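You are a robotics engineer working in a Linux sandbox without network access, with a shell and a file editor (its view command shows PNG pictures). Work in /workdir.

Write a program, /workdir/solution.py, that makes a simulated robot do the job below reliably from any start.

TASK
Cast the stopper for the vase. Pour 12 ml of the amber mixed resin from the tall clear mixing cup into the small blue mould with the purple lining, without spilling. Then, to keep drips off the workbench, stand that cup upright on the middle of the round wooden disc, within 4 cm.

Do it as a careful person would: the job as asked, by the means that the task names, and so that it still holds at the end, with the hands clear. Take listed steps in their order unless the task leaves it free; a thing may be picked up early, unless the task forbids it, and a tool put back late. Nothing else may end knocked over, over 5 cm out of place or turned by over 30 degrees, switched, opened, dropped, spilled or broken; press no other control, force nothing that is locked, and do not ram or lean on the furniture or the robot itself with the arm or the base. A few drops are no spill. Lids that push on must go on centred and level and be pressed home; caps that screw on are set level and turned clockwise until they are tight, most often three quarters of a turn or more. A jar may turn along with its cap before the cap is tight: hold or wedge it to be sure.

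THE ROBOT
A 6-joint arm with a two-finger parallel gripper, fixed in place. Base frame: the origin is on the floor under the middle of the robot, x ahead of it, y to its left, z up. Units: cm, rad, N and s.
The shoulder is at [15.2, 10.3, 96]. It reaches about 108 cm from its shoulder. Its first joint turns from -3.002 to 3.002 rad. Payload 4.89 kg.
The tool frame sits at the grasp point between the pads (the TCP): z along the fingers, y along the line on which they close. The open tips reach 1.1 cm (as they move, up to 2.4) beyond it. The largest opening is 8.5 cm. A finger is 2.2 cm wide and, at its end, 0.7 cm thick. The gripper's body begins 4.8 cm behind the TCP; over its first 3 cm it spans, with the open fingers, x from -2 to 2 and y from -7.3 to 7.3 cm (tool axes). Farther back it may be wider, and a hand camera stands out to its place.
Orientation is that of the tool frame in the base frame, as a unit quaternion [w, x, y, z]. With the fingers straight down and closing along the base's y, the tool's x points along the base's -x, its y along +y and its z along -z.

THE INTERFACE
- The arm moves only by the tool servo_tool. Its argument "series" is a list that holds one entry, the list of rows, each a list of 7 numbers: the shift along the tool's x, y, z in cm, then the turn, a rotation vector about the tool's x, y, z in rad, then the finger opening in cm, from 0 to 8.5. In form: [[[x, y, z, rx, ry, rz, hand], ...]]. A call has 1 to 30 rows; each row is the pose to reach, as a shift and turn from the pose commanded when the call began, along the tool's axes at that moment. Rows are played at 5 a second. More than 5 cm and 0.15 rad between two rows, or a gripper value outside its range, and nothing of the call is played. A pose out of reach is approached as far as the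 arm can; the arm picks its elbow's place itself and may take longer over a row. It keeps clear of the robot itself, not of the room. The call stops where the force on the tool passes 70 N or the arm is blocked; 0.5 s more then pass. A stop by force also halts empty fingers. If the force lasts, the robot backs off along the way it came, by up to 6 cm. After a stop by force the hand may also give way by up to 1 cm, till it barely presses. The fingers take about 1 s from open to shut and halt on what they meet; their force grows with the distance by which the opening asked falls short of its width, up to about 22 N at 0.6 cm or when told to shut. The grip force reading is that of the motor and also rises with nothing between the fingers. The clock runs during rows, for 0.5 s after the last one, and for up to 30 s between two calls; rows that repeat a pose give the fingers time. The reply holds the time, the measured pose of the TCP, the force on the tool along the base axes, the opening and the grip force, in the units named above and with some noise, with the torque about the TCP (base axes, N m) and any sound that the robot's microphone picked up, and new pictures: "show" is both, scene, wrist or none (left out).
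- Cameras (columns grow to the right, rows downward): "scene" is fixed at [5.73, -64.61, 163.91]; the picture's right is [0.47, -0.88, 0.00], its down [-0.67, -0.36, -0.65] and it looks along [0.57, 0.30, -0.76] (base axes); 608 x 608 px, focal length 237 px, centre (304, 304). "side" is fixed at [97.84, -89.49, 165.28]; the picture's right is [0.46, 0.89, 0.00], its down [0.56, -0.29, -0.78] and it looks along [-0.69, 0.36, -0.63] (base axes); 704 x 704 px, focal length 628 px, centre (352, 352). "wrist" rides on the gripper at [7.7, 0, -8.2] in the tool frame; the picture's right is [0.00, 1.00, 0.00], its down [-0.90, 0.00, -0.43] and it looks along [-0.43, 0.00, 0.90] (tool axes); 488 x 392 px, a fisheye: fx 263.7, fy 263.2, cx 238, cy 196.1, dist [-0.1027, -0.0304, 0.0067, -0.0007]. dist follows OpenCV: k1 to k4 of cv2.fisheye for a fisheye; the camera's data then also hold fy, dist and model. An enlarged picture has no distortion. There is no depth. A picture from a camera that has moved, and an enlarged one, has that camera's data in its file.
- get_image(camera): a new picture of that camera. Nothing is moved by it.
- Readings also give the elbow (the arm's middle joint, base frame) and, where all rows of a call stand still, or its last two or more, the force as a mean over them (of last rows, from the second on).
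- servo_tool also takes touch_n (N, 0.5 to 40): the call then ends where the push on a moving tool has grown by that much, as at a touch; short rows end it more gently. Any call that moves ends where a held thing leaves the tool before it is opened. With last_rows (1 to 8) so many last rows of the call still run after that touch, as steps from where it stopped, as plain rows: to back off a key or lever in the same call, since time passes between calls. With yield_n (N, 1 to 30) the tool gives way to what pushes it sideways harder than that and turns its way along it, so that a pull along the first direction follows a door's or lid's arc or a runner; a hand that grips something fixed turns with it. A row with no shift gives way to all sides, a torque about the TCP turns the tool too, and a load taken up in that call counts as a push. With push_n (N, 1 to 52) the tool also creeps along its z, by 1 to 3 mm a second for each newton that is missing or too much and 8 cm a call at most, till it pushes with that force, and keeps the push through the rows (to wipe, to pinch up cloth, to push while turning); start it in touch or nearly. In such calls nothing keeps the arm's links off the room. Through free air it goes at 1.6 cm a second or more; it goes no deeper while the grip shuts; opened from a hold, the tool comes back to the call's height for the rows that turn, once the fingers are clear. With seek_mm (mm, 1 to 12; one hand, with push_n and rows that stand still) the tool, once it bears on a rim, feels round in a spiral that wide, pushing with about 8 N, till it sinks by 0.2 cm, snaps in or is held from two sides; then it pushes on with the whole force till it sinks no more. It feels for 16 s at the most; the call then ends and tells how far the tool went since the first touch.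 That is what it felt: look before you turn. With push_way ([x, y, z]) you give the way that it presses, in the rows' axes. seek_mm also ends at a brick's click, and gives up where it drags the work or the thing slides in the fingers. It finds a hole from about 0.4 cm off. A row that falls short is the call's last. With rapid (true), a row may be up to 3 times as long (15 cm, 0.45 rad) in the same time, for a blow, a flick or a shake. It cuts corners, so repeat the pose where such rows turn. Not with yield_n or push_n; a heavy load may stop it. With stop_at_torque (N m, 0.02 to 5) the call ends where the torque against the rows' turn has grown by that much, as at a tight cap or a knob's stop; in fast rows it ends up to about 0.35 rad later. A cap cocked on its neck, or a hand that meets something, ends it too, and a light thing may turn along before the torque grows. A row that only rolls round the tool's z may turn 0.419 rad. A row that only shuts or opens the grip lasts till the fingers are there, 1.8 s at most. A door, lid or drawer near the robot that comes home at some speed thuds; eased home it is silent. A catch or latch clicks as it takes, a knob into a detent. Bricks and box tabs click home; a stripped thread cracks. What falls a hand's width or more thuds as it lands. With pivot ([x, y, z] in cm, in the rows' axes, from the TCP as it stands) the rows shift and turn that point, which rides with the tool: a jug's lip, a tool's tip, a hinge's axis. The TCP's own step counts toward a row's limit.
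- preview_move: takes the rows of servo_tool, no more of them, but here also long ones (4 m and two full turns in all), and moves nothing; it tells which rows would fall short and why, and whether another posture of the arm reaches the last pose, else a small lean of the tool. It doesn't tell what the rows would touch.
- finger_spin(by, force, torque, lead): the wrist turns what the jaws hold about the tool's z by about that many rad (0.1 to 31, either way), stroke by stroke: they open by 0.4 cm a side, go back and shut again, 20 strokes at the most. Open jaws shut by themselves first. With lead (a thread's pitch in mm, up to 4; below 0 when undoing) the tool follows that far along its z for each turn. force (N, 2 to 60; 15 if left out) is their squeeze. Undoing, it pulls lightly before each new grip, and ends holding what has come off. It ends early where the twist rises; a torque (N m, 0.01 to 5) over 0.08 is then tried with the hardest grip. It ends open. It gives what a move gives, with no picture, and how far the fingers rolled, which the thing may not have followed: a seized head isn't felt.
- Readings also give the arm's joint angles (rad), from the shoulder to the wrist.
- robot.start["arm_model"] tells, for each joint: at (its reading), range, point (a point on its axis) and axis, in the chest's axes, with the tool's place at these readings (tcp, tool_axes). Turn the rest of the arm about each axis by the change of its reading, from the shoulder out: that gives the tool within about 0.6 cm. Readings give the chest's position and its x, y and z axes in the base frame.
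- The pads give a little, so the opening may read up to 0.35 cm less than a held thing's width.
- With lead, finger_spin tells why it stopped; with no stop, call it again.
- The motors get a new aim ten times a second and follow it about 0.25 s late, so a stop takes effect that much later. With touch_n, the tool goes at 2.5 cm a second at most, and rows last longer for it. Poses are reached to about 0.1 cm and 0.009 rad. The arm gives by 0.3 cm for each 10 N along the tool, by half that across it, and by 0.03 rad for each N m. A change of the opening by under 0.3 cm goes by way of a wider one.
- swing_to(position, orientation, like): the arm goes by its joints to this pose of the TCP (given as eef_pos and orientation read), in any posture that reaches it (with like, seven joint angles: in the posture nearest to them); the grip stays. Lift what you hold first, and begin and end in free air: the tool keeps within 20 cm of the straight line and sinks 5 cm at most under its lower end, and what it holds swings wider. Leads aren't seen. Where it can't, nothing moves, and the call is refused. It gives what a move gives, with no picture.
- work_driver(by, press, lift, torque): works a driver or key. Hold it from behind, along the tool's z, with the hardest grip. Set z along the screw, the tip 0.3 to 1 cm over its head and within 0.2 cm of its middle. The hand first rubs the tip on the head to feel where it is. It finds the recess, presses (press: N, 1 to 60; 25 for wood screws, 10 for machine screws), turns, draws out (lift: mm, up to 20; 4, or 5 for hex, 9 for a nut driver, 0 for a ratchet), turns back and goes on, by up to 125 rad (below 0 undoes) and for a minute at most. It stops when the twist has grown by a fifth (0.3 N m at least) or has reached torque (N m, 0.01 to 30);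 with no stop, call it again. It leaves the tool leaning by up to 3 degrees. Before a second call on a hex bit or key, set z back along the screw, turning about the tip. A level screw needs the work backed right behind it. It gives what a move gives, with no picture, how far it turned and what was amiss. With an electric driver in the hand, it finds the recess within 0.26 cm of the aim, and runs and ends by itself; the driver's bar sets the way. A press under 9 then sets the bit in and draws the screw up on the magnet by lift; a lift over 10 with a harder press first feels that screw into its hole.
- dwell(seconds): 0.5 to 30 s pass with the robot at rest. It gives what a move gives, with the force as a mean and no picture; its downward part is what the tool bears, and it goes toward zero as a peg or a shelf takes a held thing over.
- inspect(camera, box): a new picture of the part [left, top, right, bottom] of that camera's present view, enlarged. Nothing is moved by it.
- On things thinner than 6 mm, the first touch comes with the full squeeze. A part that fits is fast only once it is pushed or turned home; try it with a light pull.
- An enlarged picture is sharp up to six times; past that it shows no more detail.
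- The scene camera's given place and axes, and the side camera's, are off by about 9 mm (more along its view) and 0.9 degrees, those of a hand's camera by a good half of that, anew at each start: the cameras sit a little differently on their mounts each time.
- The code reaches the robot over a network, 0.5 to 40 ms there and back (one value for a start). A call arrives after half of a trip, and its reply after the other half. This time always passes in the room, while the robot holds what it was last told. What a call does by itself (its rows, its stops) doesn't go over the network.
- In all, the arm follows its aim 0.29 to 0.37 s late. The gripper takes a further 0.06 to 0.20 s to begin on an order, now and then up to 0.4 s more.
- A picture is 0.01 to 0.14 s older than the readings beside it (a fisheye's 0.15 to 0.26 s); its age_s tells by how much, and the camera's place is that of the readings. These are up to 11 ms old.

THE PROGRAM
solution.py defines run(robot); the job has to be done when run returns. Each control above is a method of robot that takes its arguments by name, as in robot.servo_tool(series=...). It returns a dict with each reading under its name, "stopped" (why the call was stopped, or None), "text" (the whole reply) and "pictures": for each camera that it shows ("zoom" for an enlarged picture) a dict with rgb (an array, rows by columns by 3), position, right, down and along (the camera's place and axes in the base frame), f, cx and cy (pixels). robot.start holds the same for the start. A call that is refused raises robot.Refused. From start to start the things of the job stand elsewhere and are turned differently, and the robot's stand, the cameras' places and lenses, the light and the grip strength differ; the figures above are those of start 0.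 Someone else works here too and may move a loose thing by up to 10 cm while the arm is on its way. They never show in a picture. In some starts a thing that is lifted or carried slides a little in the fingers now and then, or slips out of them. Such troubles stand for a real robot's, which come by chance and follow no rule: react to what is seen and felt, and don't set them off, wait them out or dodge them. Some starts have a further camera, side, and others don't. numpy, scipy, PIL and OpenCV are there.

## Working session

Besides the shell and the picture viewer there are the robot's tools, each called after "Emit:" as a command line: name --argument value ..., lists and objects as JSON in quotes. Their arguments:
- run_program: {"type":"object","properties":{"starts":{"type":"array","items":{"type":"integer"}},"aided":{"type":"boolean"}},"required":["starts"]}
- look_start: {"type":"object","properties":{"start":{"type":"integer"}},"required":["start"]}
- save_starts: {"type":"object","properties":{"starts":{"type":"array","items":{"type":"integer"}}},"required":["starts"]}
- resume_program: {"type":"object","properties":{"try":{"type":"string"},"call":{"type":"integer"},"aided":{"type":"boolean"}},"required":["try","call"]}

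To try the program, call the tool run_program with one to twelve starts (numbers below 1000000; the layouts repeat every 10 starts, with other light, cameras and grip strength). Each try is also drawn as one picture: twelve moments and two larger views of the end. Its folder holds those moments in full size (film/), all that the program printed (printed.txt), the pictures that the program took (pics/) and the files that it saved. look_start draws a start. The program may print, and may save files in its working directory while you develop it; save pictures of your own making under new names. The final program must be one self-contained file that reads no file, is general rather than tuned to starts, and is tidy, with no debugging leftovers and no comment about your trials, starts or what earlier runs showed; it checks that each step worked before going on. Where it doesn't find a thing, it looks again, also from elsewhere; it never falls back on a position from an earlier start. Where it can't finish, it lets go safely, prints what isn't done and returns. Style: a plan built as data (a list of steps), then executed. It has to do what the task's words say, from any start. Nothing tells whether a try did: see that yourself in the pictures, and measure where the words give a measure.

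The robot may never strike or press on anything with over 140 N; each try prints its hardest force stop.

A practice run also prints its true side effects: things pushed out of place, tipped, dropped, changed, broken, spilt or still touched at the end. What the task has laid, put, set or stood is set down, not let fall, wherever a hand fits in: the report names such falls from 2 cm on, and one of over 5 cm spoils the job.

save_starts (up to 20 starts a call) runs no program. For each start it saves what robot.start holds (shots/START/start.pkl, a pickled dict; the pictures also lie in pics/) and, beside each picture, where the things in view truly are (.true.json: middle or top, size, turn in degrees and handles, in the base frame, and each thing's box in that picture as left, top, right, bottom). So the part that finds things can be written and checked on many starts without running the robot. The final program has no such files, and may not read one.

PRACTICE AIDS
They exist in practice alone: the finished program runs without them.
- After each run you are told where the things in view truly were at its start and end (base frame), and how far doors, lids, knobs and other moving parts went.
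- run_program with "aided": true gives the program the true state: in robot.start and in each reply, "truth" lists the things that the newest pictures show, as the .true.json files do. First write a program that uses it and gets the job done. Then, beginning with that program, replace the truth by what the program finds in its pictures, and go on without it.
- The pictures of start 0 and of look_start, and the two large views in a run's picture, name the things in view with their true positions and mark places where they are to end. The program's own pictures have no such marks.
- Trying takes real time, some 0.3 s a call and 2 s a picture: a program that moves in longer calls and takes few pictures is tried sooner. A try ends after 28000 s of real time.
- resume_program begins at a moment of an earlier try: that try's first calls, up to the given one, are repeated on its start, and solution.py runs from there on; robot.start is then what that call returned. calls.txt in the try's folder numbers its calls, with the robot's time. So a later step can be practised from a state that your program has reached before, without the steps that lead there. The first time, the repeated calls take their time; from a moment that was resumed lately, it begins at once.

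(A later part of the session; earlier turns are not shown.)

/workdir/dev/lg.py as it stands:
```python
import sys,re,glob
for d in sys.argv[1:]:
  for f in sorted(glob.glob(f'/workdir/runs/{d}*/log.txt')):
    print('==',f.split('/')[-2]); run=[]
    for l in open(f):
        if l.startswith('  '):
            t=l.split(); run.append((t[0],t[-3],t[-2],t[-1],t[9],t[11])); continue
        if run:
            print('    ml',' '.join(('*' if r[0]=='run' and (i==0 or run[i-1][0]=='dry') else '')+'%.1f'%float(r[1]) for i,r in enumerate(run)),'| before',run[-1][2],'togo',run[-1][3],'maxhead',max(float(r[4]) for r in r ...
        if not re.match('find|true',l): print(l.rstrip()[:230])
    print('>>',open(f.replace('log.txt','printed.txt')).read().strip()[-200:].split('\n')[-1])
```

Emit:
run_program --starts '[40,41,42,43,44,45,46,47,48,49,34,39]' --aided false

```text
start 40: the program ran to its end; ended at 143 s after 70 calls; force stops 0; side effects: none; picture: runs/015_start40/film.png
truly, at the start (base frame, cm): mixing cup middle [24.9, -56.7, 94.7], turned 121.0 degrees; silicone mould middle [50.3, -39.8, 93.1], turned 0.0 degrees; round table top middle [31.2, -82.6, 90.9], turned 44.0 degrees; paper towel middle [44.6, -30.6, 89.6], its own corners [[28.3, -38.5, 90.0], [53.6, -46.2, 90.0], [60.9, -22.3, 89.9], [35.8, -19.3, 82.8]], 95% lying open; crumpled cling film middle [49.8, -39.8, 91.8]; wood splint middle [43.4, -34.3, 90.2], turned 4.0 degrees; plywood offcut middle [54.1, -41.5, 90.6], turned 4.0 degrees; resin box lid middle [77.9, -42.4, 104.2], turned to 36.5 degrees (shut 0.0, open 170.0); taped dowel middle [68.2, -36.2, 90.3], turned -97.0 degrees; resin box middle [77.9, -42.3, 96.3], turned -30.0 degrees
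truly, at the end (base frame, cm): mixing cup middle [31.2, -82.6, 96.5], turned 59.0 degrees; silicone mould middle [50.3, -39.7, 93.1], turned 0.0 degrees; round table top middle [31.2, -82.6, 90.9], turned 44.0 degrees; bottle cap middle [5.6, -62.8, 101.5], turned 40.0 degrees; bottle cap middle [9.5, -57.4, 101.5], turned 40.0 degrees; resin bottle middle [5.6, -62.8, 96.0], turned 40.0 degrees; hardener bottle middle [9.5, -57.4, 96.0], turned 40.0 degrees; putty scrap middle [15.0, -62.9, 90.1], turned 0.0 degrees; stirring stick middle [7.0, -77.0, 90.1], turned 0.0 degrees; putty plug middle [54.5, -77.1, 100.7], turned 0.0 degrees; measuring cup middle [46.4, -57.5, 91.6], turned 20.0 degrees; vase middle [54.5, -77.1, 96.0], turned 0.0 degrees; masking tape middle [21.7, -37.0, 91.7], turned 10.0 degrees; measuring cup middle [53.2, -56.9, 91.6], turned 150.0 degrees
truly, parts that move: resin box lid turns from 0 (shut) to 170 (open) degrees: 36.5 at the start, 36.5 to 36.5 on the way, 36.5 at the end
Poured 11.5 ml; the cup stands 0.2 cm from the disc's middle.

start 41: the program ran to its end; ended at 130 s after 68 calls; force stops 0; side effects: none; picture: runs/015_start41/film.png
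truly, at the start (base frame, cm): mixing cup middle [28.3, -53.0, 94.7], turned -17.0 degrees; silicone mould middle [45.3, -39.8, 93.1], turned 0.0 degrees; round table top middle [24.7, -79.9, 90.9], turned -26.0 degrees; masking tape middle [16.7, -37.0, 91.7], turned 10.0 degrees; wood splint middle [38.4, -34.3, 90.2], turned 4.0 degrees; crumpled cling film middle [44.8, -39.8, 91.8]; bottle cap middle [4.5, -57.4, 101.5], turned 40.0 degrees; paper towel middle [39.6, -30.6, 89.6], its own corners [[23.3, -38.5, 90.0], [48.6, -46.2, 90.0], [55.9, -22.3, 89.9], [30.8, -19.3, 82.8]], 95% lying open; measuring cup middle [41.4, -57.5, 91.6], turned 20.0 degrees; plywood offcut middle [49.1, -41.5, 90.6], turned 4.0 degrees; hardener bottle middle [4.5, -57.4, 96.0], turned 40.0 degrees; measuring cup middle [48.2, -56.9, 91.6], turned 150.0 degrees; bottle cap middle [0.6, -62.8, 101.5], turned 40.0 degrees; screwdriver middle [6.4, -39.9, 91.5], turned -40.0 degrees
truly, at the end (base frame, cm): mixing cup middle [24.8, -79.9, 96.5], turned -57.0 degrees; silicone mould middle [45.3, -39.7, 93.1], turned 0.0 degrees; round table top middle [24.7, -79.9, 90.9], turned -26.0 degrees; bottle cap middle [0.6, -62.8, 101.5], turned 40.0 degrees; bottle cap middle [4.5, -57.4, 101.5], turned 40.0 degrees; resin bottle middle [0.6, -62.8, 96.0], turned 40.0 degrees; hardener bottle middle [4.5, -57.4, 96.0], turned 40.0 degrees; stirring stick middle [2.0, -77.0, 90.1], turned 0.0 degrees; putty scrap middle [10.0, -62.9, 90.1], turned 0.0 degrees; putty plug middle [49.5, -77.1, 100.7], turned 0.0 degrees; measuring cup middle [41.4, -57.5, 91.6], turned 20.0 degrees; vase middle [49.5, -77.1, 96.0], turned 0.0 degrees; masking tape middle [16.7, -37.0, 91.7], turned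 10.0 degrees
truly, parts that move: resin box lid turns from 0 (shut) to 170 (open) degrees: 36.5 at the start, 36.5 to 36.5 on the way, 36.5 at the end
Poured 11.7 ml; the cup stands 0.1 cm from the disc's middle.

start 42: the program ran to its end; ended at 129 s after 64 calls; force stops 0; side effects: none; picture: runs/015_start42/film.png
truly, at the start (base frame, cm): mixing cup middle [73.1, 29.3, 94.7], turned -40.0 degrees; silicone mould middle [44.8, 45.3, 93.1], turned 90.0 degrees; round table top middle [98.7, 12.0, 90.9], turned 144.0 degrees; bottle cap middle [62.4, 4.5, 101.5], turned 130.0 degrees; masking tape middle [42.0, 16.7, 91.7], turned 100.0 degrees; bottle cap middle [67.8, 0.6, 101.5], turned 130.0 degrees; hardener bottle middle [62.4, 4.5, 96.0], turned 130.0 degrees; screwdriver middle [44.9, 6.4, 91.5], turned 50.0 degrees; wood splint middle [39.3, 38.4, 90.2], turned 94.0 degrees; resin bottle middle [67.8, 0.6, 96.0], turned 130.0 degrees; paper towel middle [35.6, 39.6, 89.6], its own corners [[43.5, 23.3, 90.0], [51.2, 48.6, 90.0], [27.3, 55.9, 89.9], [24.3, 30.8, 82.8]], 95% lying open; crumpled cling film middle [44.8, 44.8, 91.8]
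truly, at the end (base frame, cm): mixing cup middle [98.7, 12.0, 96.5], turned -56.0 degrees; silicone mould middle [44.7, 45.3, 93.1], turned 90.0 degrees; round table top middle [98.7, 12.0, 90.9], turned 144.0 degrees; stirring stick middle [82.0, 2.0, 90.1], turned 90.0 degrees; bottle cap middle [67.8, 0.6, 101.5], turned 130.0 degrees; resin bottle middle [67.8, 0.6, 96.0], turned 130.0 degrees; bottle cap middle [62.4, 4.5, 101.5], turned 130.0 degrees; hardener bottle middle [62.4, 4.5, 96.0], turned 130.0 degrees; mixing cup middle [92.0, -29.0, 94.7], turned 130.0 degrees
truly, parts that move: resin box lid turns from 0 (shut) to 170 (open) degrees: 36.5 at the start, 36.5 to 36.5 on the way, 36.5 at the end; tools drawer slides from 0 (shut) to 330 (open) mm: 0 at the start, 0 to 0 on the way, 0 at the end
Poured 12.1 ml; the cup stands 0.1 cm from the disc's middle.

start 43: the program ran to its end; ended at 142 s after 70 calls; force stops 0; side effects: none; picture: runs/015_start43/film.png
truly, at the start (base frame, cm): mixing cup middle [25.5, -59.0, 94.7], turned -7.0 degrees; silicone mould middle [45.3, -39.8, 93.1], turned 0.0 degrees; round table top middle [25.7, -88.4, 90.9], turned 123.0 degrees; crumpled cling film middle [44.8, -39.8, 91.8]; plywood offcut middle [49.1, -41.5, 90.6], turned 4.0 degrees; resin box lid middle [72.9, -42.4, 104.2], turned to 36.5 degrees (shut 0.0, open 170.0); wood splint middle [38.4, -34.3, 90.2], turned 4.0 degrees; paper towel middle [39.6, -30.6, 89.6], its own corners [[23.3, -38.5, 90.0], [48.6, -46.2, 90.0], [55.9, -22.3, 89.9], [30.8, -19.3, 82.8]], 95% lying open; taped dowel middle [63.2, -36.2, 90.3], turned -97.0 degrees; resin box middle [72.9, -42.3, 96.3], turned -30.0 degrees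; measuring cup middle [48.2, -56.9, 91.6], turned 150.0 degrees; measuring cup middle [41.4, -57.5, 91.6], turned 20.0 degrees; masking tape middle [16.7, -37.0, 91.7], turned 10.0 degrees
truly, at the end (base frame, cm): mixing cup middle [25.6, -88.4, 96.5], turned -13.0 degrees; silicone mould middle [45.3, -39.7, 93.1], turned 0.0 degrees; round table top middle [25.7, -88.4, 90.9], turned 123.0 degrees; bottle cap middle [0.6, -62.8, 101.5], turned 40.0 degrees; stirring stick middle [2.0, -77.0, 90.1], turned 0.0 degrees; bottle cap middle [4.5, -57.4, 101.5], turned 40.0 degrees; resin bottle middle [0.6, -62.8, 96.0], turned 40.0 degrees; hardener bottle middle [4.5, -57.4, 96.0], turned 40.0 degrees; putty plug middle [49.5, -77.1, 100.7], turned 0.0 degrees; vase middle [49.5, -77.1, 96.0], turned 0.0 degrees; measuring cup middle [41.4, -57.5, 91.6], turned 20.0 degrees
truly, parts that move: resin box lid turns from 0 (shut) to 170 (open) degrees: 36.5 at the start, 36.5 to 36.5 on the way, 36.5 at the end
Poured 12.1 ml; the cup stands 0.2 cm from the disc's middle.

start 44: the program ran to its end; ended at 174 s after 86 calls; force stops 0; side effects: none; picture: runs/015_start44/film.png
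truly, at the start (base frame, cm): mixing cup middle [21.7, -59.2, 94.7], turned -106.0 degrees; silicone mould middle [45.3, -39.8, 93.1], turned 0.0 degrees; round table top middle [26.9, -80.5, 90.9], turned -54.0 degrees; bottle cap middle [4.5, -57.4, 101.5], turned 40.0 degrees; bottle cap middle [0.6, -62.8, 101.5], turned 40.0 degrees; hardener bottle middle [4.5, -57.4, 96.0], turned 40.0 degrees; resin bottle middle [0.6, -62.8, 96.0], turned 40.0 degrees; masking tape middle [16.7, -37.0, 91.7], turned 10.0 degrees; screwdriver middle [6.4, -39.9, 91.5], turned -40.0 degrees; measuring cup middle [41.4, -57.5, 91.6], turned 20.0 degrees; stirring stick middle [2.0, -77.0, 90.1], turned 0.0 degrees; sheathing tape middle [-14.9, -44.8, 93.0], turned 58.0 degrees
truly, at the end (base frame, cm): mixing cup middle [27.1, -80.6, 96.5], turned -117.0 degrees; silicone mould middle [45.3, -39.7, 93.1], turned 0.0 degrees; round table top middle [26.9, -80.5, 90.9], turned -54.0 degrees; bottle cap middle [0.6, -62.8, 101.5], turned 40.0 degrees; bottle cap middle [4.5, -57.4, 101.5], turned 40.0 degrees; resin bottle middle [0.6, -62.8, 96.0], turned 40.0 degrees; hardener bottle middle [4.5, -57.4, 96.0], turned 40.0 degrees; putty scrap middle [10.0, -62.9, 90.1], turned 0.0 degrees; stirring stick middle [2.0, -77.0, 90.1], turned 0.0 degrees; putty plug middle [49.5, -77.1, 100.7], turned 0.0 degrees; measuring cup middle [41.4, -57.5, 91.6], turned 20.0 degrees; vase middle [49.5, -77.1, 96.0], turned 0.0 degrees; masking tape middle [16.7, -37.0, 91.7], turned 10.0 degrees; measuring cup middle [48.2, -56.9, 91.6], turned 150.0 degrees
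truly, parts that move: resin box lid turns from 0 (shut) to 170 (open) degrees: 36.5 at the start, 36.5 to 36.5 on the way, 36.5 at the end
Poured 11.5 ml; the cup stands 0.1 cm from the disc's middle.

start 45: the program ran to its end; ended at 138 s after 68 calls; force stops 0; side effects: none; picture: runs/015_start45/film.png
truly, at the start (base frame, cm): mixing cup middle [64.1, 28.1, 94.7], turned -116.0 degrees; silicone mould middle [44.7, 45.4, 93.1], turned 90.0 degrees; round table top middle [95.2, 10.7, 90.9], turned -172.0 degrees; bottle cap middle [62.4, 4.6, 101.5], turned 130.0 degrees; bottle cap middle [67.8, 0.7, 101.5], turned 130.0 degrees; hardener bottle middle [62.4, 4.6, 96.0], turned 130.0 degrees; masking tape middle [42.0, 16.8, 91.7], turned 100.0 degrees; resin bottle middle [67.8, 0.7, 96.0], turned 130.0 degrees; screwdriver middle [44.9, 6.4, 91.5], turned 50.0 degrees; putty scrap middle [67.9, 10.1, 90.1], turned 90.0 degrees; sheathing tape middle [49.8, -14.9, 93.0], turned 148.0 degrees; wood splint middle [39.3, 38.4, 90.2], turned 94.0 degrees
truly, at the end (base frame, cm): mixing cup middle [95.2, 10.7, 96.5], turned -145.0 degrees; silicone mould middle [44.7, 45.4, 93.1], turned 90.0 degrees; round table top middle [95.2, 10.7, 90.9], turned -172.0 degrees; bottle cap middle [67.8, 0.7, 101.5], turned 130.0 degrees; stirring stick middle [82.0, 2.0, 90.1], turned 90.0 degrees; resin bottle middle [67.8, 0.7, 96.0], turned 130.0 degrees; bottle cap middle [62.4, 4.6, 101.5], turned 130.0 degrees; hardener bottle middle [62.4, 4.6, 96.0], turned 130.0 degrees; putty scrap middle [67.9, 10.1, 90.1], turned 90.0 degrees; mixing cup middle [92.0, -29.0, 94.7], turned 130.0 degrees; sheathing tape middle [49.8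, -14.9, 93.0], turned 148.0 degrees
truly, parts that move: resin box lid turns from 0 (shut) to 170 (open) degrees: 36.5 at the start, 36.5 to 36.5 on the way, 36.5 at the end
Poured 11.4 ml; the cup stands 0.2 cm from the disc's middle.

start 46: the program ran to its end; ended at 133 s after 69 calls; force stops 0; side effects: none; picture: runs/015_start46/film.png
truly, at the start (base frame, cm): mixing cup middle [33.5, -54.1, 94.7], turned 103.0 degrees; silicone mould middle [50.3, -39.8, 93.1], turned 0.0 degrees; round table top middle [29.8, -81.6, 90.9], turned 54.0 degrees; bottle cap middle [5.6, -62.8, 101.5], turned 40.0 degrees; bottle cap middle [9.5, -57.4, 101.5], turned 40.0 degrees; resin bottle middle [5.6, -62.8, 96.0], turned 40.0 degrees; hardener bottle middle [9.5, -57.4, 96.0], turned 40.0 degrees; sheathing tape middle [-9.9, -44.8, 93.0], turned 58.0 degrees; screwdriver middle [11.4, -39.9, 91.5], turned -40.0 degrees; stirring stick middle [7.0, -77.0, 90.1], turned 0.0 degrees; pot lid middle [-39.0, -55.0, 95.9], turned 0.0 degrees; masking tape middle [21.7, -37.0, 91.7], turned 10.0 degrees; bead pot middle [-39.0, -55.0, 93.1], turned 0.0 degrees; mixing cup middle [-24.0, -87.0, 94.7], turned 40.0 degrees
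truly, at the end (base frame, cm): mixing cup middle [29.7, -81.6, 96.5], turned 75.0 degrees; silicone mould middle [50.3, -39.7, 93.1], turned 0.0 degrees; round table top middle [29.8, -81.6, 90.9], turned 54.0 degrees; bottle cap middle [5.6, -62.8, 101.5], turned 40.0 degrees; bottle cap middle [9.5, -57.4, 101.5], turned 40.0 degrees; resin bottle middle [5.6, -62.8, 96.0], turned 40.0 degrees; hardener bottle middle [9.5, -57.4, 96.0], turned 40.0 degrees; putty scrap middle [15.0, -62.9, 90.1], turned 0.0 degrees; stirring stick middle [7.0, -77.0, 90.1], turned 0.0 degrees; putty plug middle [54.5, -77.1, 100.7], turned 0.0 degrees; measuring cup middle [46.4, -57.5, 91.6], turned 20.0 degrees; vase middle [54.5, -77.1, 96.0], turned 0.0 degrees; masking tape middle [21.7, -37.0, 91.7], turned 10.0 degrees
truly, parts that move: resin box lid turns from 0 (shut) to 170 (open) degrees: 36.5 at the start, 36.5 to 36.5 on the way, 36.5 at the end
Poured 12.8 ml; the cup stands 0.2 cm from the disc's middle.

start 47: the program ran to its end; ended at 139 s after 69 calls; force stops 0; side effects: none; picture: runs/015_start47/film.png
truly, at the start (base frame, cm): mixing cup middle [29.9, -53.4, 94.7], turned 103.0 degrees; silicone mould middle [45.3, -39.8, 93.1], turned 0.0 degrees; round table top middle [26.8, -83.1, 90.9], turned 144.0 degrees; paper towel middle [39.6, -30.6, 89.6], its own corners [[23.3, -38.5, 90.0], [48.6, -46.2, 90.0], [55.9, -22.3, 89.9], [30.8, -19.3, 82.8]], 95% lying open; wood splint middle [38.4, -34.3, 90.2], turned 4.0 degrees
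truly, at the end (base frame, cm): mixing cup middle [26.8, -83.2, 96.5], turned 46.0 degrees; silicone mould middle [45.3, -39.7, 93.1], turned 0.0 degrees; round table top middle [26.8, -83.1, 90.9], turned 144.0 degrees; bottle cap middle [0.6, -62.8, 101.5], turned 40.0 degrees; bottle cap middle [4.5, -57.4, 101.5], turned 40.0 degrees; resin bottle middle [0.6, -62.8, 96.0], turned 40.0 degrees; putty scrap middle [10.0, -62.9, 90.1], turned 0.0 degrees; hardener bottle middle [4.5, -57.4, 96.0], turned 40.0 degrees; stirring stick middle [2.0, -77.0, 90.1], turned 0.0 degrees; putty plug middle [49.5, -77.1, 100.7], turned 0.0 degrees; measuring cup middle [41.4, -57.5, 91.6], turned 20.0 degrees; vase middle [49.5, -77.1, 96.0], turned 0.0 degrees; masking tape middle [16.7, -37.0, 91.7], turned 10.0 degrees; measuring cup middle [48.2, -56.9, 91.6], turned 150.0 degrees
truly, parts that move: resin box lid turns from 0 (shut) to 170 (open) degrees: 36.5 at the start, 36.5 to 36.5 on the way, 36.5 at the end
Poured 11.7 ml; the cup stands 0.2 cm from the disc's middle.

start 48: the program ran to its end; ended at 127 s after 61 calls; force stops 0; side effects: none; picture: runs/015_start48/film.png
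truly, at the start (base frame, cm): mixing cup middle [71.0, 25.6, 94.7], turned 41.0 degrees; silicone mould middle [44.7, 45.4, 93.1], turned 90.0 degrees; round table top middle [99.9, 14.6, 90.9], turned 12.0 degrees; sheathing tape middle [49.8, -14.9, 93.0], turned 148.0 degrees; bottle cap middle [62.4, 4.6, 101.5], turned 130.0 degrees; bottle cap middle [67.8, 0.7, 101.5], turned 130.0 degrees; screwdriver middle [44.9, 6.4, 91.5], turned 50.0 degrees; hardener bottle middle [62.4, 4.6, 96.0], turned 130.0 degrees; resin bottle middle [67.8, 0.7, 96.0], turned 130.0 degrees; tape measure middle [38.0, -43.0, 93.3], turned 110.0 degrees; pot lid middle [60.0, -44.0, 95.9], turned 90.0 degrees
truly, at the end (base frame, cm): mixing cup middle [99.8, 14.6, 96.5], turned 18.0 degrees; silicone mould middle [44.7, 45.4, 93.1], turned 90.0 degrees; round table top middle [99.9, 14.6, 90.9], turned 12.0 degrees; bottle cap middle [67.8, 0.7, 101.5], turned 130.0 degrees; stirring stick middle [82.0, 2.0, 90.1], turned 90.0 degrees; resin bottle middle [67.8, 0.7, 96.0], turned 130.0 degrees; bottle cap middle [62.4, 4.6, 101.5], turned 130.0 degrees; hardener bottle middle [62.4, 4.6, 96.0], turned 130.0 degrees; mixing cup middle [92.0, -29.0, 94.7], turned 130.0 degrees
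truly, parts that move: resin box lid turns from 0 (shut) to 170 (open) degrees: 36.5 at the start, 36.5 to 36.5 on the way, 36.5 at the end
Poured 12.2 ml; the cup stands 0.2 cm from the disc's middle.

start 49: the program ran to its end; ended at 133 s after 64 calls; force stops 0; side effects: none; picture: runs/015_start49/film.png
truly, at the start (base frame, cm): mixing cup middle [24.1, -56.1, 94.7], turned -9.0 degrees; silicone mould middle [40.3, -39.8, 93.1], turned 0.0 degrees; round table top middle [20.1, -89.1, 90.9], turned -87.0 degrees; masking tape middle [11.7, -37.0, 91.7], turned 10.0 degrees; crumpled cling film middle [39.8, -39.8, 91.8]; wood splint middle [33.4, -34.3, 90.2], turned 4.0 degrees; paper towel middle [34.6, -30.6, 89.6], its own corners [[18.3, -38.5, 90.0], [43.6, -46.2, 90.0], [50.9, -22.3, 89.9], [25.8, -19.3, 82.8]], 95% lying open; bottle cap middle [-0.5, -57.4, 101.5], turned 40.0 degrees; plywood offcut middle [44.1, -41.5, 90.6], turned 4.0 degrees; measuring cup middle [36.4, -57.5, 91.6], turned 20.0 degrees; measuring cup middle [43.2, -56.9, 91.6], turned 150.0 degrees; hardener bottle middle [-0.5, -57.4, 96.0], turned 40.0 degrees; bottle cap middle [-4.4, -62.8, 101.5], turned 40.0 degrees
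truly, at the end (base frame, cm): mixing cup middle [20.1, -89.1, 96.5], turned -49.0 degrees; silicone mould middle [40.3, -39.7, 93.1], turned 0.0 degrees; round table top middle [20.1, -89.1, 90.9], turned -87.0 degrees; bottle cap middle [-4.4, -62.8, 101.5], turned 40.0 degrees; bottle cap middle [-0.5, -57.4, 101.5], turned 40.0 degrees; stirring stick middle [-3.0, -77.0, 90.1], turned 0.0 degrees; resin bottle middle [-4.4, -62.8, 96.0], turned 40.0 degrees; putty scrap middle [5.0, -62.9, 90.1], turned 0.0 degrees; hardener bottle middle [-0.5, -57.4, 96.0], turned 40.0 degrees; putty plug middle [44.4, -77.1, 100.7], turned 0.0 degrees; vase middle [44.4, -77.1, 96.0], turned 0.0 degrees; measuring cup middle [36.4, -57.5, 91.6], turned 20.0 degrees
truly, parts that move: resin box lid turns from 0 (shut) to 170 (open) degrees: 36.5 at the start, 36.5 to 36.5 on the way, 36.5 at the end
Poured 12.8 ml; the cup stands 0.1 cm from the disc's middle.

start 34: the program ran to its end; ended at 182 s after 100 calls; force stops 0; side effects: none; picture: runs/015_start34/film.png
truly, at the start (base frame, cm): mixing cup middle [21.7, -59.2, 94.7], turned -106.0 degrees; silicone mould middle [45.3, -39.8, 93.1], turned 0.0 degrees; round table top middle [26.9, -80.5, 90.9], turned -54.0 degrees; paper towel middle [39.6, -30.6, 89.6], its own corners [[23.3, -38.5, 90.0], [48.6, -46.2, 90.0], [55.9, -22.3, 89.9], [30.8, -19.3, 82.8]], 95% lying open; wood splint middle [38.4, -34.3, 90.2], turned 4.0 degrees; crumpled cling film middle [44.8, -39.8, 91.8]; masking tape middle [16.7, -37.0, 91.7], turned 10.0 degrees
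truly, at the end (base frame, cm): mixing cup middle [27.0, -80.6, 96.5], turned -127.0 degrees; silicone mould middle [45.3, -39.7, 93.1], turned 0.0 degrees; round table top middle [26.9, -80.5, 90.9], turned -54.0 degrees; bottle cap middle [0.6, -62.8, 101.5], turned 40.0 degrees; bottle cap middle [4.5, -57.4, 101.5], turned 40.0 degrees; resin bottle middle [0.6, -62.8, 96.0], turned 40.0 degrees; hardener bottle middle [4.5, -57.4, 96.0], turned 40.0 degrees; putty scrap middle [10.0, -62.9, 90.1], turned 0.0 degrees; stirring stick middle [2.0, -77.0, 90.1], turned 0.0 degrees; putty plug middle [49.5, -77.1, 100.7], turned 0.0 degrees; measuring cup middle [41.4, -57.5, 91.6], turned 20.0 degrees; vase middle [49.5, -77.1, 96.0], turned 0.0 degrees; masking tape middle [16.7, -37.0, 91.7], turned 10.0 degrees; measuring cup middle [48.2, -56.9, 91.6], turned 150.0 degrees
truly, parts that move: resin box lid turns from 0 (shut) to 170 (open) degrees: 36.5 at the start, 36.5 to 36.5 on the way, 36.5 at the end
Poured 11.3 ml; the cup stands 0.2 cm from the disc's middle.

start 39: the program ran to its end; ended at 145 s after 70 calls; force stops 0; side effects: none; picture: runs/015_start39/film.png
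truly, at the start (base frame, cm): mixing cup middle [24.1, -56.1, 94.7], turned -9.0 degrees; silicone mould middle [40.3, -39.8, 93.1], turned 0.0 degrees; round table top middle [20.1, -89.1, 90.9], turned -87.0 degrees; masking tape middle [11.7, -37.0, 91.7], turned 10.0 degrees; wood splint middle [33.4, -34.3, 90.2], turned 4.0 degrees; crumpled cling film middle [39.8, -39.8, 91.8]; paper towel middle [34.6, -30.6, 89.6], its own corners [[18.3, -38.5, 90.0], [43.6, -46.2, 90.0], [50.9, -22.3, 89.9], [25.8, -19.3, 82.8]], 95% lying open; bottle cap middle [-0.5, -57.4, 101.5], turned 40.0 degrees; plywood offcut middle [44.1, -41.5, 90.6], turned 4.0 degrees; measuring cup middle [36.4, -57.5, 91.6], turned 20.0 degrees; hardener bottle middle [-0.5, -57.4, 96.0], turned 40.0 degrees; screwdriver middle [1.4, -39.9, 91.5], turned -40.0 degrees; bottle cap middle [-4.4, -62.8, 101.5], turned 40.0 degrees; measuring cup middle [43.2, -56.9, 91.6], turned 150.0 degrees; putty scrap middle [5.0, -62.9, 90.1], turned 0.0 degrees; resin bottle middle [-4.4, -62.8, 96.0], turned 40.0 degrees
truly, at the end (base frame, cm): mixing cup middle [20.0, -89.1, 96.5], turned -85.0 degrees; silicone mould middle [40.3, -39.7, 93.1], turned 0.0 degrees; round table top middle [20.1, -89.1, 90.9], turned -87.0 degrees; bottle cap middle [-4.4, -62.8, 101.5], turned 40.0 degrees; bottle cap middle [-0.5, -57.4, 101.5], turned 40.0 degrees; putty scrap middle [5.0, -62.9, 90.1], turned 0.0 degrees; resin bottle middle [-4.4, -62.8, 96.0], turned 40.0 degrees; stirring stick middle [-3.0, -77.0, 90.1], turned 0.0 degrees; hardener bottle middle [-0.5, -57.4, 96.0], turned 40.0 degrees; putty plug middle [44.5, -77.1, 100.7], turned 0.0 degrees; vase middle [44.5, -77.1, 96.0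], turned 0.0 degrees; measuring cup middle [36.4, -57.5, 91.6], turned 20.0 degrees; measuring cup middle [43.2, -56.9, 91.6], turned 150.0 degrees
truly, parts that move: resin box lid turns from 0 (shut) to 170 (open) degrees: 36.5 at the start, 36.5 to 36.5 on the way, 36.5 at the end
Poured 11.8 ml; the cup stands 0.2 cm from the disc's middle.
```

```bash
cd /workdir && python3 dev/lg.py 015 | cut -c1-420
```

```text
== 015_start34
pick up the cup #50 93.9 6.78 tilt 0.20 V 38.25 head -7.797 arm 0.37 [ 2.08  0.08 -1.86]
gauge #56 101.9 6.78 tilt 50.46 V 39.80 head -2.285 arm 50.29 [ 2.01  0.16 -1.88] 0.0 [ 45.33 -39.88  94.84]
    ml 37.5 37.1 36.6 37.0 36.9 37.1 *37.6 36.8 36.3 36.2 36.5 36.0 35.1 35.1 34.1 31.8 31.3 30.5 29.4 29.2 28.0 26.8 26.3 25.1 | before 37.06 togo -0.16 maxhead 0.198 arm 75.63
gauge #84 145.4 6.78 tilt 51.22 V 28.51 head -2.570 arm 51.21 [ 2.05  0.15 -1.9 ] 11.29 [ 45.31 -39.89  94.73]
pour 12 ml into the mould #85 149.1 6.78 tilt 19.36 V 27.38 head -6.545 arm 19.66 [ 2.05  0.15 -1.85]
touch #95 172.3 6.78 tilt 0.11 V 26.58 head -8.262 arm 0.43 [ 2.05  0.1  -1.87] True [-0.07  0.   -0.11] [  0.5  -60.32 111.02]
stand the cup on the middle of the disc #100 181.8 8.52 tilt 0.22 V 28.43 head -8.181 arm 0.34 [ 26.83 -80.68 100.99]
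>> Poured 11.3 ml; the cup stands 0.2 cm from the disc's middle.
== 015_start39
pick up the cup #17 46.3 6.74 tilt 0.55 V 39.08 head -7.742 arm 0.02 [ 2.04  0.02 -1.89]
gauge #23 54.5 6.74 tilt 50.62 V 39.94 head -2.259 arm 50.27 [ 2.    0.09 -1.82] 0.0 [ 40.3  -39.8   94.98]
    ml 37.6 37.6 37.4 37.3 37.4 37.1 37.1 37.0 36.6 *36.8 36.6 36.1 34.6 33.8 33.0 32.8 32.7 31.3 30.9 30.1 28.5 27.8 27.6 27.2 26.6 25.3 25.1 | before 37.05 togo -0.19 maxhead 0.175 arm 76.94
gauge #56 108.9 6.72 tilt 51.16 V 28.17 head -2.591 arm 57.29 [ 2.29  0.08 -2.12] 11.77 [ 40.29 -39.8   94.86]
pour 12 ml into the mould #57 112.6 6.7 tilt 17.45 V 29.43 head -6.669 arm 26.36 [ 2.44  0.06 -2.23]
touch #65 134.5 6.48 tilt 0.19 V 28.55 head -8.178 arm 9.15 [ 2.9   0.   -2.15] True [-0.09 -0.01 -0.12] [ -0.34 -66.07 112.28]
stand the cup on the middle of the disc #70 144.6 8.51 tilt 0.41 V 30.70 head -8.079 arm 9.56 [ 19.83 -89.05 101.09]
>> Poured 11.8 ml; the cup stands 0.2 cm from the disc's middle.
== 015_start40
pick up the cup #17 47.5 6.8 tilt 1.50 V 40.42 head -7.627 arm -0.04 [ 1.97  0.09 -1.75]
gauge #23 55.6 6.8 tilt 50.74 V 40.33 head -2.233 arm 49.06 [ 1.9   0.11 -1.74] 0.0 [ 50.36 -39.82  95.  ]
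    ml 37.1 37.2 37.5 37.1 37.0 37.0 37.1 37.1 37.0 *36.2 36.1 35.7 35.9 35.5 34.9 34.1 34.0 32.6 31.5 30.7 29.2 28.6 27.1 26.7 25.6 24.7 | before 37.02 togo -0.58 maxhead 0.206 arm 78.00
gauge #53 104.4 6.76 tilt 50.78 V 28.83 head -2.616 arm 53.07 [ 2.19  0.13 -1.86] 11.5 [ 50.37 -39.82  94.87]
pour 12 ml into the mould #55 109.6 6.52 tilt 15.37 V 29.34 head -6.883 arm 22.14 [ 2.53  0.11 -2.08]
touch #65 133.8 6.57 tilt 0.18 V 28.57 head -8.178 arm 6.73 [ 2.54  0.15 -2.1 ] True [-0.01 -0.03  0.03] [  6.54 -63.02 112.09]
stand the cup on the middle of the disc #70 143.4 8.52 tilt 0.28 V 29.89 head -8.119 arm 6.73 [ 31.05 -82.69 101.1 ]
>> Poured 11.5 ml; the cup stands 0.2 cm from the disc's middle.
== 015_start41
pick up the cup #16 40.7 6.86 tilt 0.67 V 40.49 head -7.680 arm -0.09 [ 1.89  0.06 -1.91]
gauge #22 48.4 6.86 tilt 50.68 V 40.45 head -2.236 arm 50.18 [ 1.8   0.13 -1.83] 0.0 [ 45.35 -39.79  95.  ]
    ml 37.3 37.5 36.9 37.2 37.9 37.8 36.9 37.3 *36.4 36.3 35.8 35.7 35.6 34.9 34.0 33.0 32.8 31.6 31.0 29.3 28.9 28.0 26.9 25.7 24.9 | before 37.29 togo -0.78 maxhead 0.215 arm 75.69
gauge #51 93.3 6.86 tilt 50.42 V 28.70 head -2.667 arm 49.96 [ 1.83  0.13 -1.87] 11.75 [ 45.34 -39.8   94.93]
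pour 12 ml into the mould #52 96.9 6.86 tilt 19.47 V 29.27 head -6.461 arm 19.58 [ 1.89  0.1  -1.92]
touch #63 120.8 6.86 tilt 0.22 V 29.05 head -8.156 arm 0.43 [ 1.88  0.12 -1.94] True [-0.1   0.07 -0.06] [ -2.31 -60.57 112.47]
stand the cup on the middle of the disc #68 130.0 8.54 tilt 0.28 V 30.43 head -8.098 arm 0.32 [ 24.6  -79.95 101.1 ]
>> Poured 11.7 ml; the cup stands 0.1 cm from the disc's middle.
== 015_start42
pick up the cup #17 42.6 6.78 tilt 0.73 V 38.27 head -7.761 arm 0.19 [ 2.04  0.12 -1.85]
gauge #23 50.9 6.78 tilt 50.43 V 39.93 head -2.284 arm 49.75 [ 1.95  0.16 -1.84] 0.0 [44.84 45.31 94.82]
    ml 36.6 36.9 37.1 37.0 36.4 36.3 36.3 36.4 36.7 *36.2 35.7 35.2 35.7 34.6 33.3 32.7 32.2 29.7 29.0 28.2 28.5 26.2 25.3 25.1 24.4 | before 36.35 togo -0.56 maxhead 0.246 arm 75.85
gauge #52 97.3 6.78 tilt 50.95 V 27.83 head -2.630 arm 50.83 [ 1.99  0.12 -1.89] 12.1 [44.83 45.3  94.69]
pour 12 ml into the mould #53 101.1 6.78 tilt 19.35 V 26.77 head -6.568 arm 19.68 [ 2.02  0.09 -1.85]
touch #59 119.6 6.78 tilt 0.49 V 26.26 head -8.249 arm 0.23 [ 2.05  0.12 -1.86] True [-0.01  0.06  0.03] [ 77.56 -13.81 112.18]
stand the cup on the middle of the disc #64 129.1 8.51 tilt 0.36 V 27.96 head -8.190 arm 0.26 [ 98.72  11.85 101.17]
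>> Poured 12.1 ml; the cup stands 0.1 cm from the disc's middle.
== 015_start43
pick up the cup #16 44.0 6.85 tilt 0.32 V 40.43 head -7.705 arm 0.27 [ 2.    0.02 -1.91]
gauge #22 52.1 6.85 tilt 50.27 V 40.42 head -2.290 arm 50.07 [ 1.95  0.03 -1.91] 0.0 [ 45.36 -39.76  95.  ]
    ml 37.5 38.0 36.8 36.7 36.8 37.5 37.2 36.5 *36.9 36.1 36.3 36.0 35.9 34.4 34.1 33.4 32.7 31.7 31.1 30.0 29.2 28.6 27.0 26.3 26.0 25.3 25.1 23.8 | before 36.85 togo -0.78 maxhead 0.164 arm 76.25
gauge #54 104.2 6.85 tilt 50.84 V 28.32 head -2.626 arm 51.20 [ 1.96  0.06 -1.89] 12.1 [ 45.36 -39.74  95.02]
pour 12 ml into the mould #55 107.8 6.85 tilt 19.58 V 28.59 head -6.475 arm 20.26 [ 2.    0.01 -1.92]
touch #65 132.4 6.85 tilt 0.09 V 28.54 head -8.185 arm 0.92 [ 1.98  0.03 -1.9 ] True [ 0.    0.   -0.09] [ -1.64 -69.62 112.37]
stand the cup on the middle of the disc #70 141.9 8.52 tilt 0.30 V 29.70 head -8.125 arm 0.92 [ 25.5  -88.4  101.04]
>> Poured 12.1 ml; the cup stands 0.2 cm from the disc's middle.
== 015_start44
pick up the cup #22 60.0 6.77 tilt 0.38 V 40.02 head -7.717 arm 0.15 [ 2.04  0.11 -1.82]
gauge #29 69.6 6.5 tilt 50.51 V 40.07 head -2.270 arm 53.66 [ 2.47  0.2  -1.94] 0.0 [ 45.39 -39.85  94.98]
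    ml 38.1 37.9 37.9 37.9 38.0 37.2 *37.3 37.7 37.5 37.0 37.0 36.4 35.2 34.4 34.5 33.1 32.4 30.9 30.7 29.6 28.4 27.0 26.4 | before 37.87 togo -0.02 maxhead 0.231 arm 79.27
gauge #56 113.7 6.5 tilt 50.53 V 29.78 head -2.613 arm 53.80 [ 2.48  0.21 -1.94] 10.3 [ 45.38 -39.84  94.9 ]
    ml 27.0 26.6 26.6 26.1 26.6 26.7 26.5 *26.6 26.8 26.2 25.6 25.2 25.3 | before 26.6 togo -0.04 maxhead 0.143 arm 78.91
gauge #73 142.3 6.5 tilt 51.41 V 28.56 head -2.544 arm 54.60 [ 2.46  0.17 -1.96] 11.51 [ 45.36 -39.85  94.83]
pour 12 ml into the mould #74 146.0 6.45 tilt 20.60 V 29.06 head -6.346 arm 23.47 [ 2.74  0.18 -1.96]
touch #81 164.4 6.44 tilt 0.30 V 28.29 head -8.181 arm 0.29 [ 3.18  0.14 -1.77] True [ 0.13 -0.11 -0.  ] [ -0.18 -59.92 110.56]
stand the cup on the middle of the disc #86 174.4 8.5 tilt 0.29 V 30.19 head -8.107 arm 0.61 [ 26.92 -80.62 101.13]
>> Poured 11.5 ml; the cup stands 0.1 cm from the disc's middle.
== 015_start45
pick up the cup #16 43.2 6.76 tilt 0.17 V 39.71 head -7.743 arm -0.06 [ 2.05  0.01 -1.89]
gauge #22 51.3 6.76 tilt 50.52 V 40.10 head -2.268 arm 50.22 [ 1.97  0.05 -1.84] 0.0 [44.76 45.32 94.9 ]
    ml 37.5 37.8 36.9 36.9 36.6 36.4 36.5 *36.5 36.6 36.5 36.6 35.8 35.7 34.7 33.6 33.2 31.4 31.4 29.6 29.4 27.6 26.7 26.8 25.8 24.8 24.5 | before 36.55 togo -0.18 maxhead 0.185 arm 76.03
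gauge #52 99.2 6.76 tilt 50.49 V 28.72 head -2.657 arm 50.79 [ 1.98  0.06 -1.88] 11.38 [44.75 45.31 94.86]
pour 12 ml into the mould #53 102.8 6.76 tilt 19.42 V 28.59 head -6.492 arm 20.00 [ 2.03  0.   -1.87]
touch #63 128.2 6.8 tilt 0.10 V 28.18 head -8.199 arm 0.70 [ 2.02  0.05 -1.91] True [ 0.02  0.   -0.04] [ 72.09 -13.1  111.05]
stand the cup on the middle of the disc #68 137.7 8.49 tilt 0.35 V 29.87 head -8.115 arm 0.78 [ 95.16  10.52 101.1 ]
>> Poured 11.4 ml; the cup stands 0.2 cm from the disc's middle.
== 015_start46
pick up the cup #16 41.2 6.72 tilt 1.68 V 40.17 head -7.624 arm 0.08 [ 2.21  0.07 -1.84]
gauge #22 48.8 6.72 tilt 51.28 V 40.36 head -2.163 arm 49.89 [ 2.14  0.08 -1.82] 0.0 [ 50.29 -39.87  94.91]
    ml 36.4 35.7 36.1 36.0 36.4 36.1 36.3 35.9 *36.0 36.0 35.5 35.4 34.9 34.1 34.1 32.8 31.8 30.7 30.1 28.9 27.2 26.7 26.5 25.6 24.7 22.8 | before 36.02 togo -0.91 maxhead 0.199 arm 75.04
gauge #52 95.2 6.72 tilt 50.48 V 27.61 head -2.700 arm 49.33 [ 2.15  0.11 -1.84] 12.75 [ 50.29 -39.87  94.84]
pour 12 ml into the mould #53 98.8 6.72 tilt 20.10 V 27.89 head -6.445 arm 19.02 [ 2.23  0.06 -1.82]
touch #64 123.9 6.54 tilt 0.48 V 27.18 head -8.213 arm 2.20 [ 2.66  0.07 -1.87] True [-0.02 -0.08 -0.07] [  2.44 -62.53 111.53]
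stand the cup on the middle of the disc #69 133.4 8.49 tilt 0.33 V 28.91 head -8.155 arm 2.20 [ 29.56 -81.7  101.04]
>> Poured 12.8 ml; the cup stands 0.2 cm from the disc's middle.
== 015_start47
pick up the cup #17 44.6 6.82 tilt 0.43 V 39.74 head -7.725 arm 0.28 [ 1.86  0.08 -1.93]
gauge #23 52.5 6.82 tilt 50.39 V 39.85 head -2.292 arm 50.05 [ 1.8   0.11 -1.93] 0.0 [ 45.31 -39.85  94.83]
    ml 36.7 36.7 37.0 36.3 37.0 36.0 36.3 36.3 36.1 *36.3 35.4 34.8 35.0 34.6 33.6 33.0 31.9 31.3 30.4 28.9 28.2 27.6 25.8 25.3 24.6 | before 36.27 togo -0.08 maxhead 0.205 arm 76.10
gauge #52 99.7 6.71 tilt 50.79 V 28.14 head -2.640 arm 50.84 [ 2.17  0.05 -1.73] 11.71 [ 45.3  -39.84  94.65]
pour 12 ml into the mould #53 103.4 6.71 tilt 19.44 V 28.17 head -6.506 arm 20.04 [ 2.2   0.06 -1.7 ]
touch #64 129.1 6.53 tilt 1.08 V 27.43 head -8.163 arm -1.81 [ 2.71  0.04 -1.53] True [-0.02 -0.04 -0.05] [ -0.56 -62.29 110.03]
stand the cup on the middle of the disc #69 138.8 8.53 tilt 0.22 V 28.84 head -8.165 arm -1.81 [ 26.62 -83.26 101.09]
>> Poured 11.7 ml; the cup stands 0.2 cm from the disc's middle.
== 015_start48
pick up the cup #15 40.0 6.76 tilt 0.28 V 38.97 head -7.764 arm 0.16 [ 2.02  0.23 -1.88]
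gauge #21 48.5 6.76 tilt 50.76 V 40.29 head -2.231 arm 50.69 [ 1.92  0.24 -1.92] 0.0 [44.92 45.36 94.8 ]
    ml 37.5 38.0 37.0 37.1 37.3 37.4 37.0 37.1 *37.2 37.2 36.7 36.3 35.8 34.7 34.3 33.0 31.8 29.8 29.7 28.4 28.6 26.7 25.3 25.3 | before 37.13 togo -0.43 maxhead 0.198 arm 75.75
gauge #49 94.2 6.76 tilt 50.53 V 28.10 head -2.675 arm 50.47 [ 1.97  0.23 -1.93] 12.19 [44.92 45.33 94.71]
pour 12 ml into the mould #50 97.9 6.76 tilt 19.39 V 27.61 head -6.532 arm 19.88 [ 1.98  0.25 -1.98]
touch #56 117.0 6.76 tilt 0.28 V 27.28 head -8.223 arm 0.82 [ 2.03  0.21 -1.88] True [-0.09 -0.07  0.01] [ 78.   -10.15 110.97]
stand the cup on the middle of the disc #61 126.7 8.48 tilt 0.31 V 29.07 head -8.150 arm 0.80 [ 99.97  14.42 101.04]
>> Poured 12.2 ml; the cup stands 0.2 cm from the disc's middle.
== 015_start49
pick up the cup #16 44.0 6.76 tilt 0.17 V 40.60 head -7.708 arm -0.03 [ 1.95  0.03 -1.95]
gauge #22 51.9 6.76 tilt 50.70 V 39.95 head -2.250 arm 53.40 [ 2.12  0.13 -1.91] 0.0 [ 40.37 -39.8   94.94]
    ml 37.9 36.8 38.1 36.4 37.2 37.5 *37.2 37.2 36.6 36.6 35.4 35.3 34.6 34.2 32.6 32.6 30.7 30.0 28.6 27.8 27.6 26.2 26.8 25.0 24.1 | before 37.19 togo -1.12 maxhead 0.184 arm 79.21
gauge #51 100.3 6.76 tilt 50.98 V 27.12 head -2.654 arm 53.76 [ 2.13  0.1  -1.93] 12.83 [ 40.36 -39.82  94.92]
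pour 12 ml into the mould #52 103.9 6.76 tilt 19.37 V 27.80 head -6.528 arm 22.87 [ 2.14  0.1  -1.91]
touch #59 123.4 6.59 tilt 0.17 V 27.20 head -8.233 arm 4.36 [ 2.47  0.18 -1.72] True [ 0.03  0.01 -0.04] [ -3.81 -66.89 112.07]
stand the cup on the middle of the disc #64 133.2 8.52 tilt 0.26 V 28.79 head -8.164 arm 4.80 [ 19.97 -89.15 101.06]
>> Poured 12.8 ml; the cup stands 0.1 cm from the disc's middle.
```

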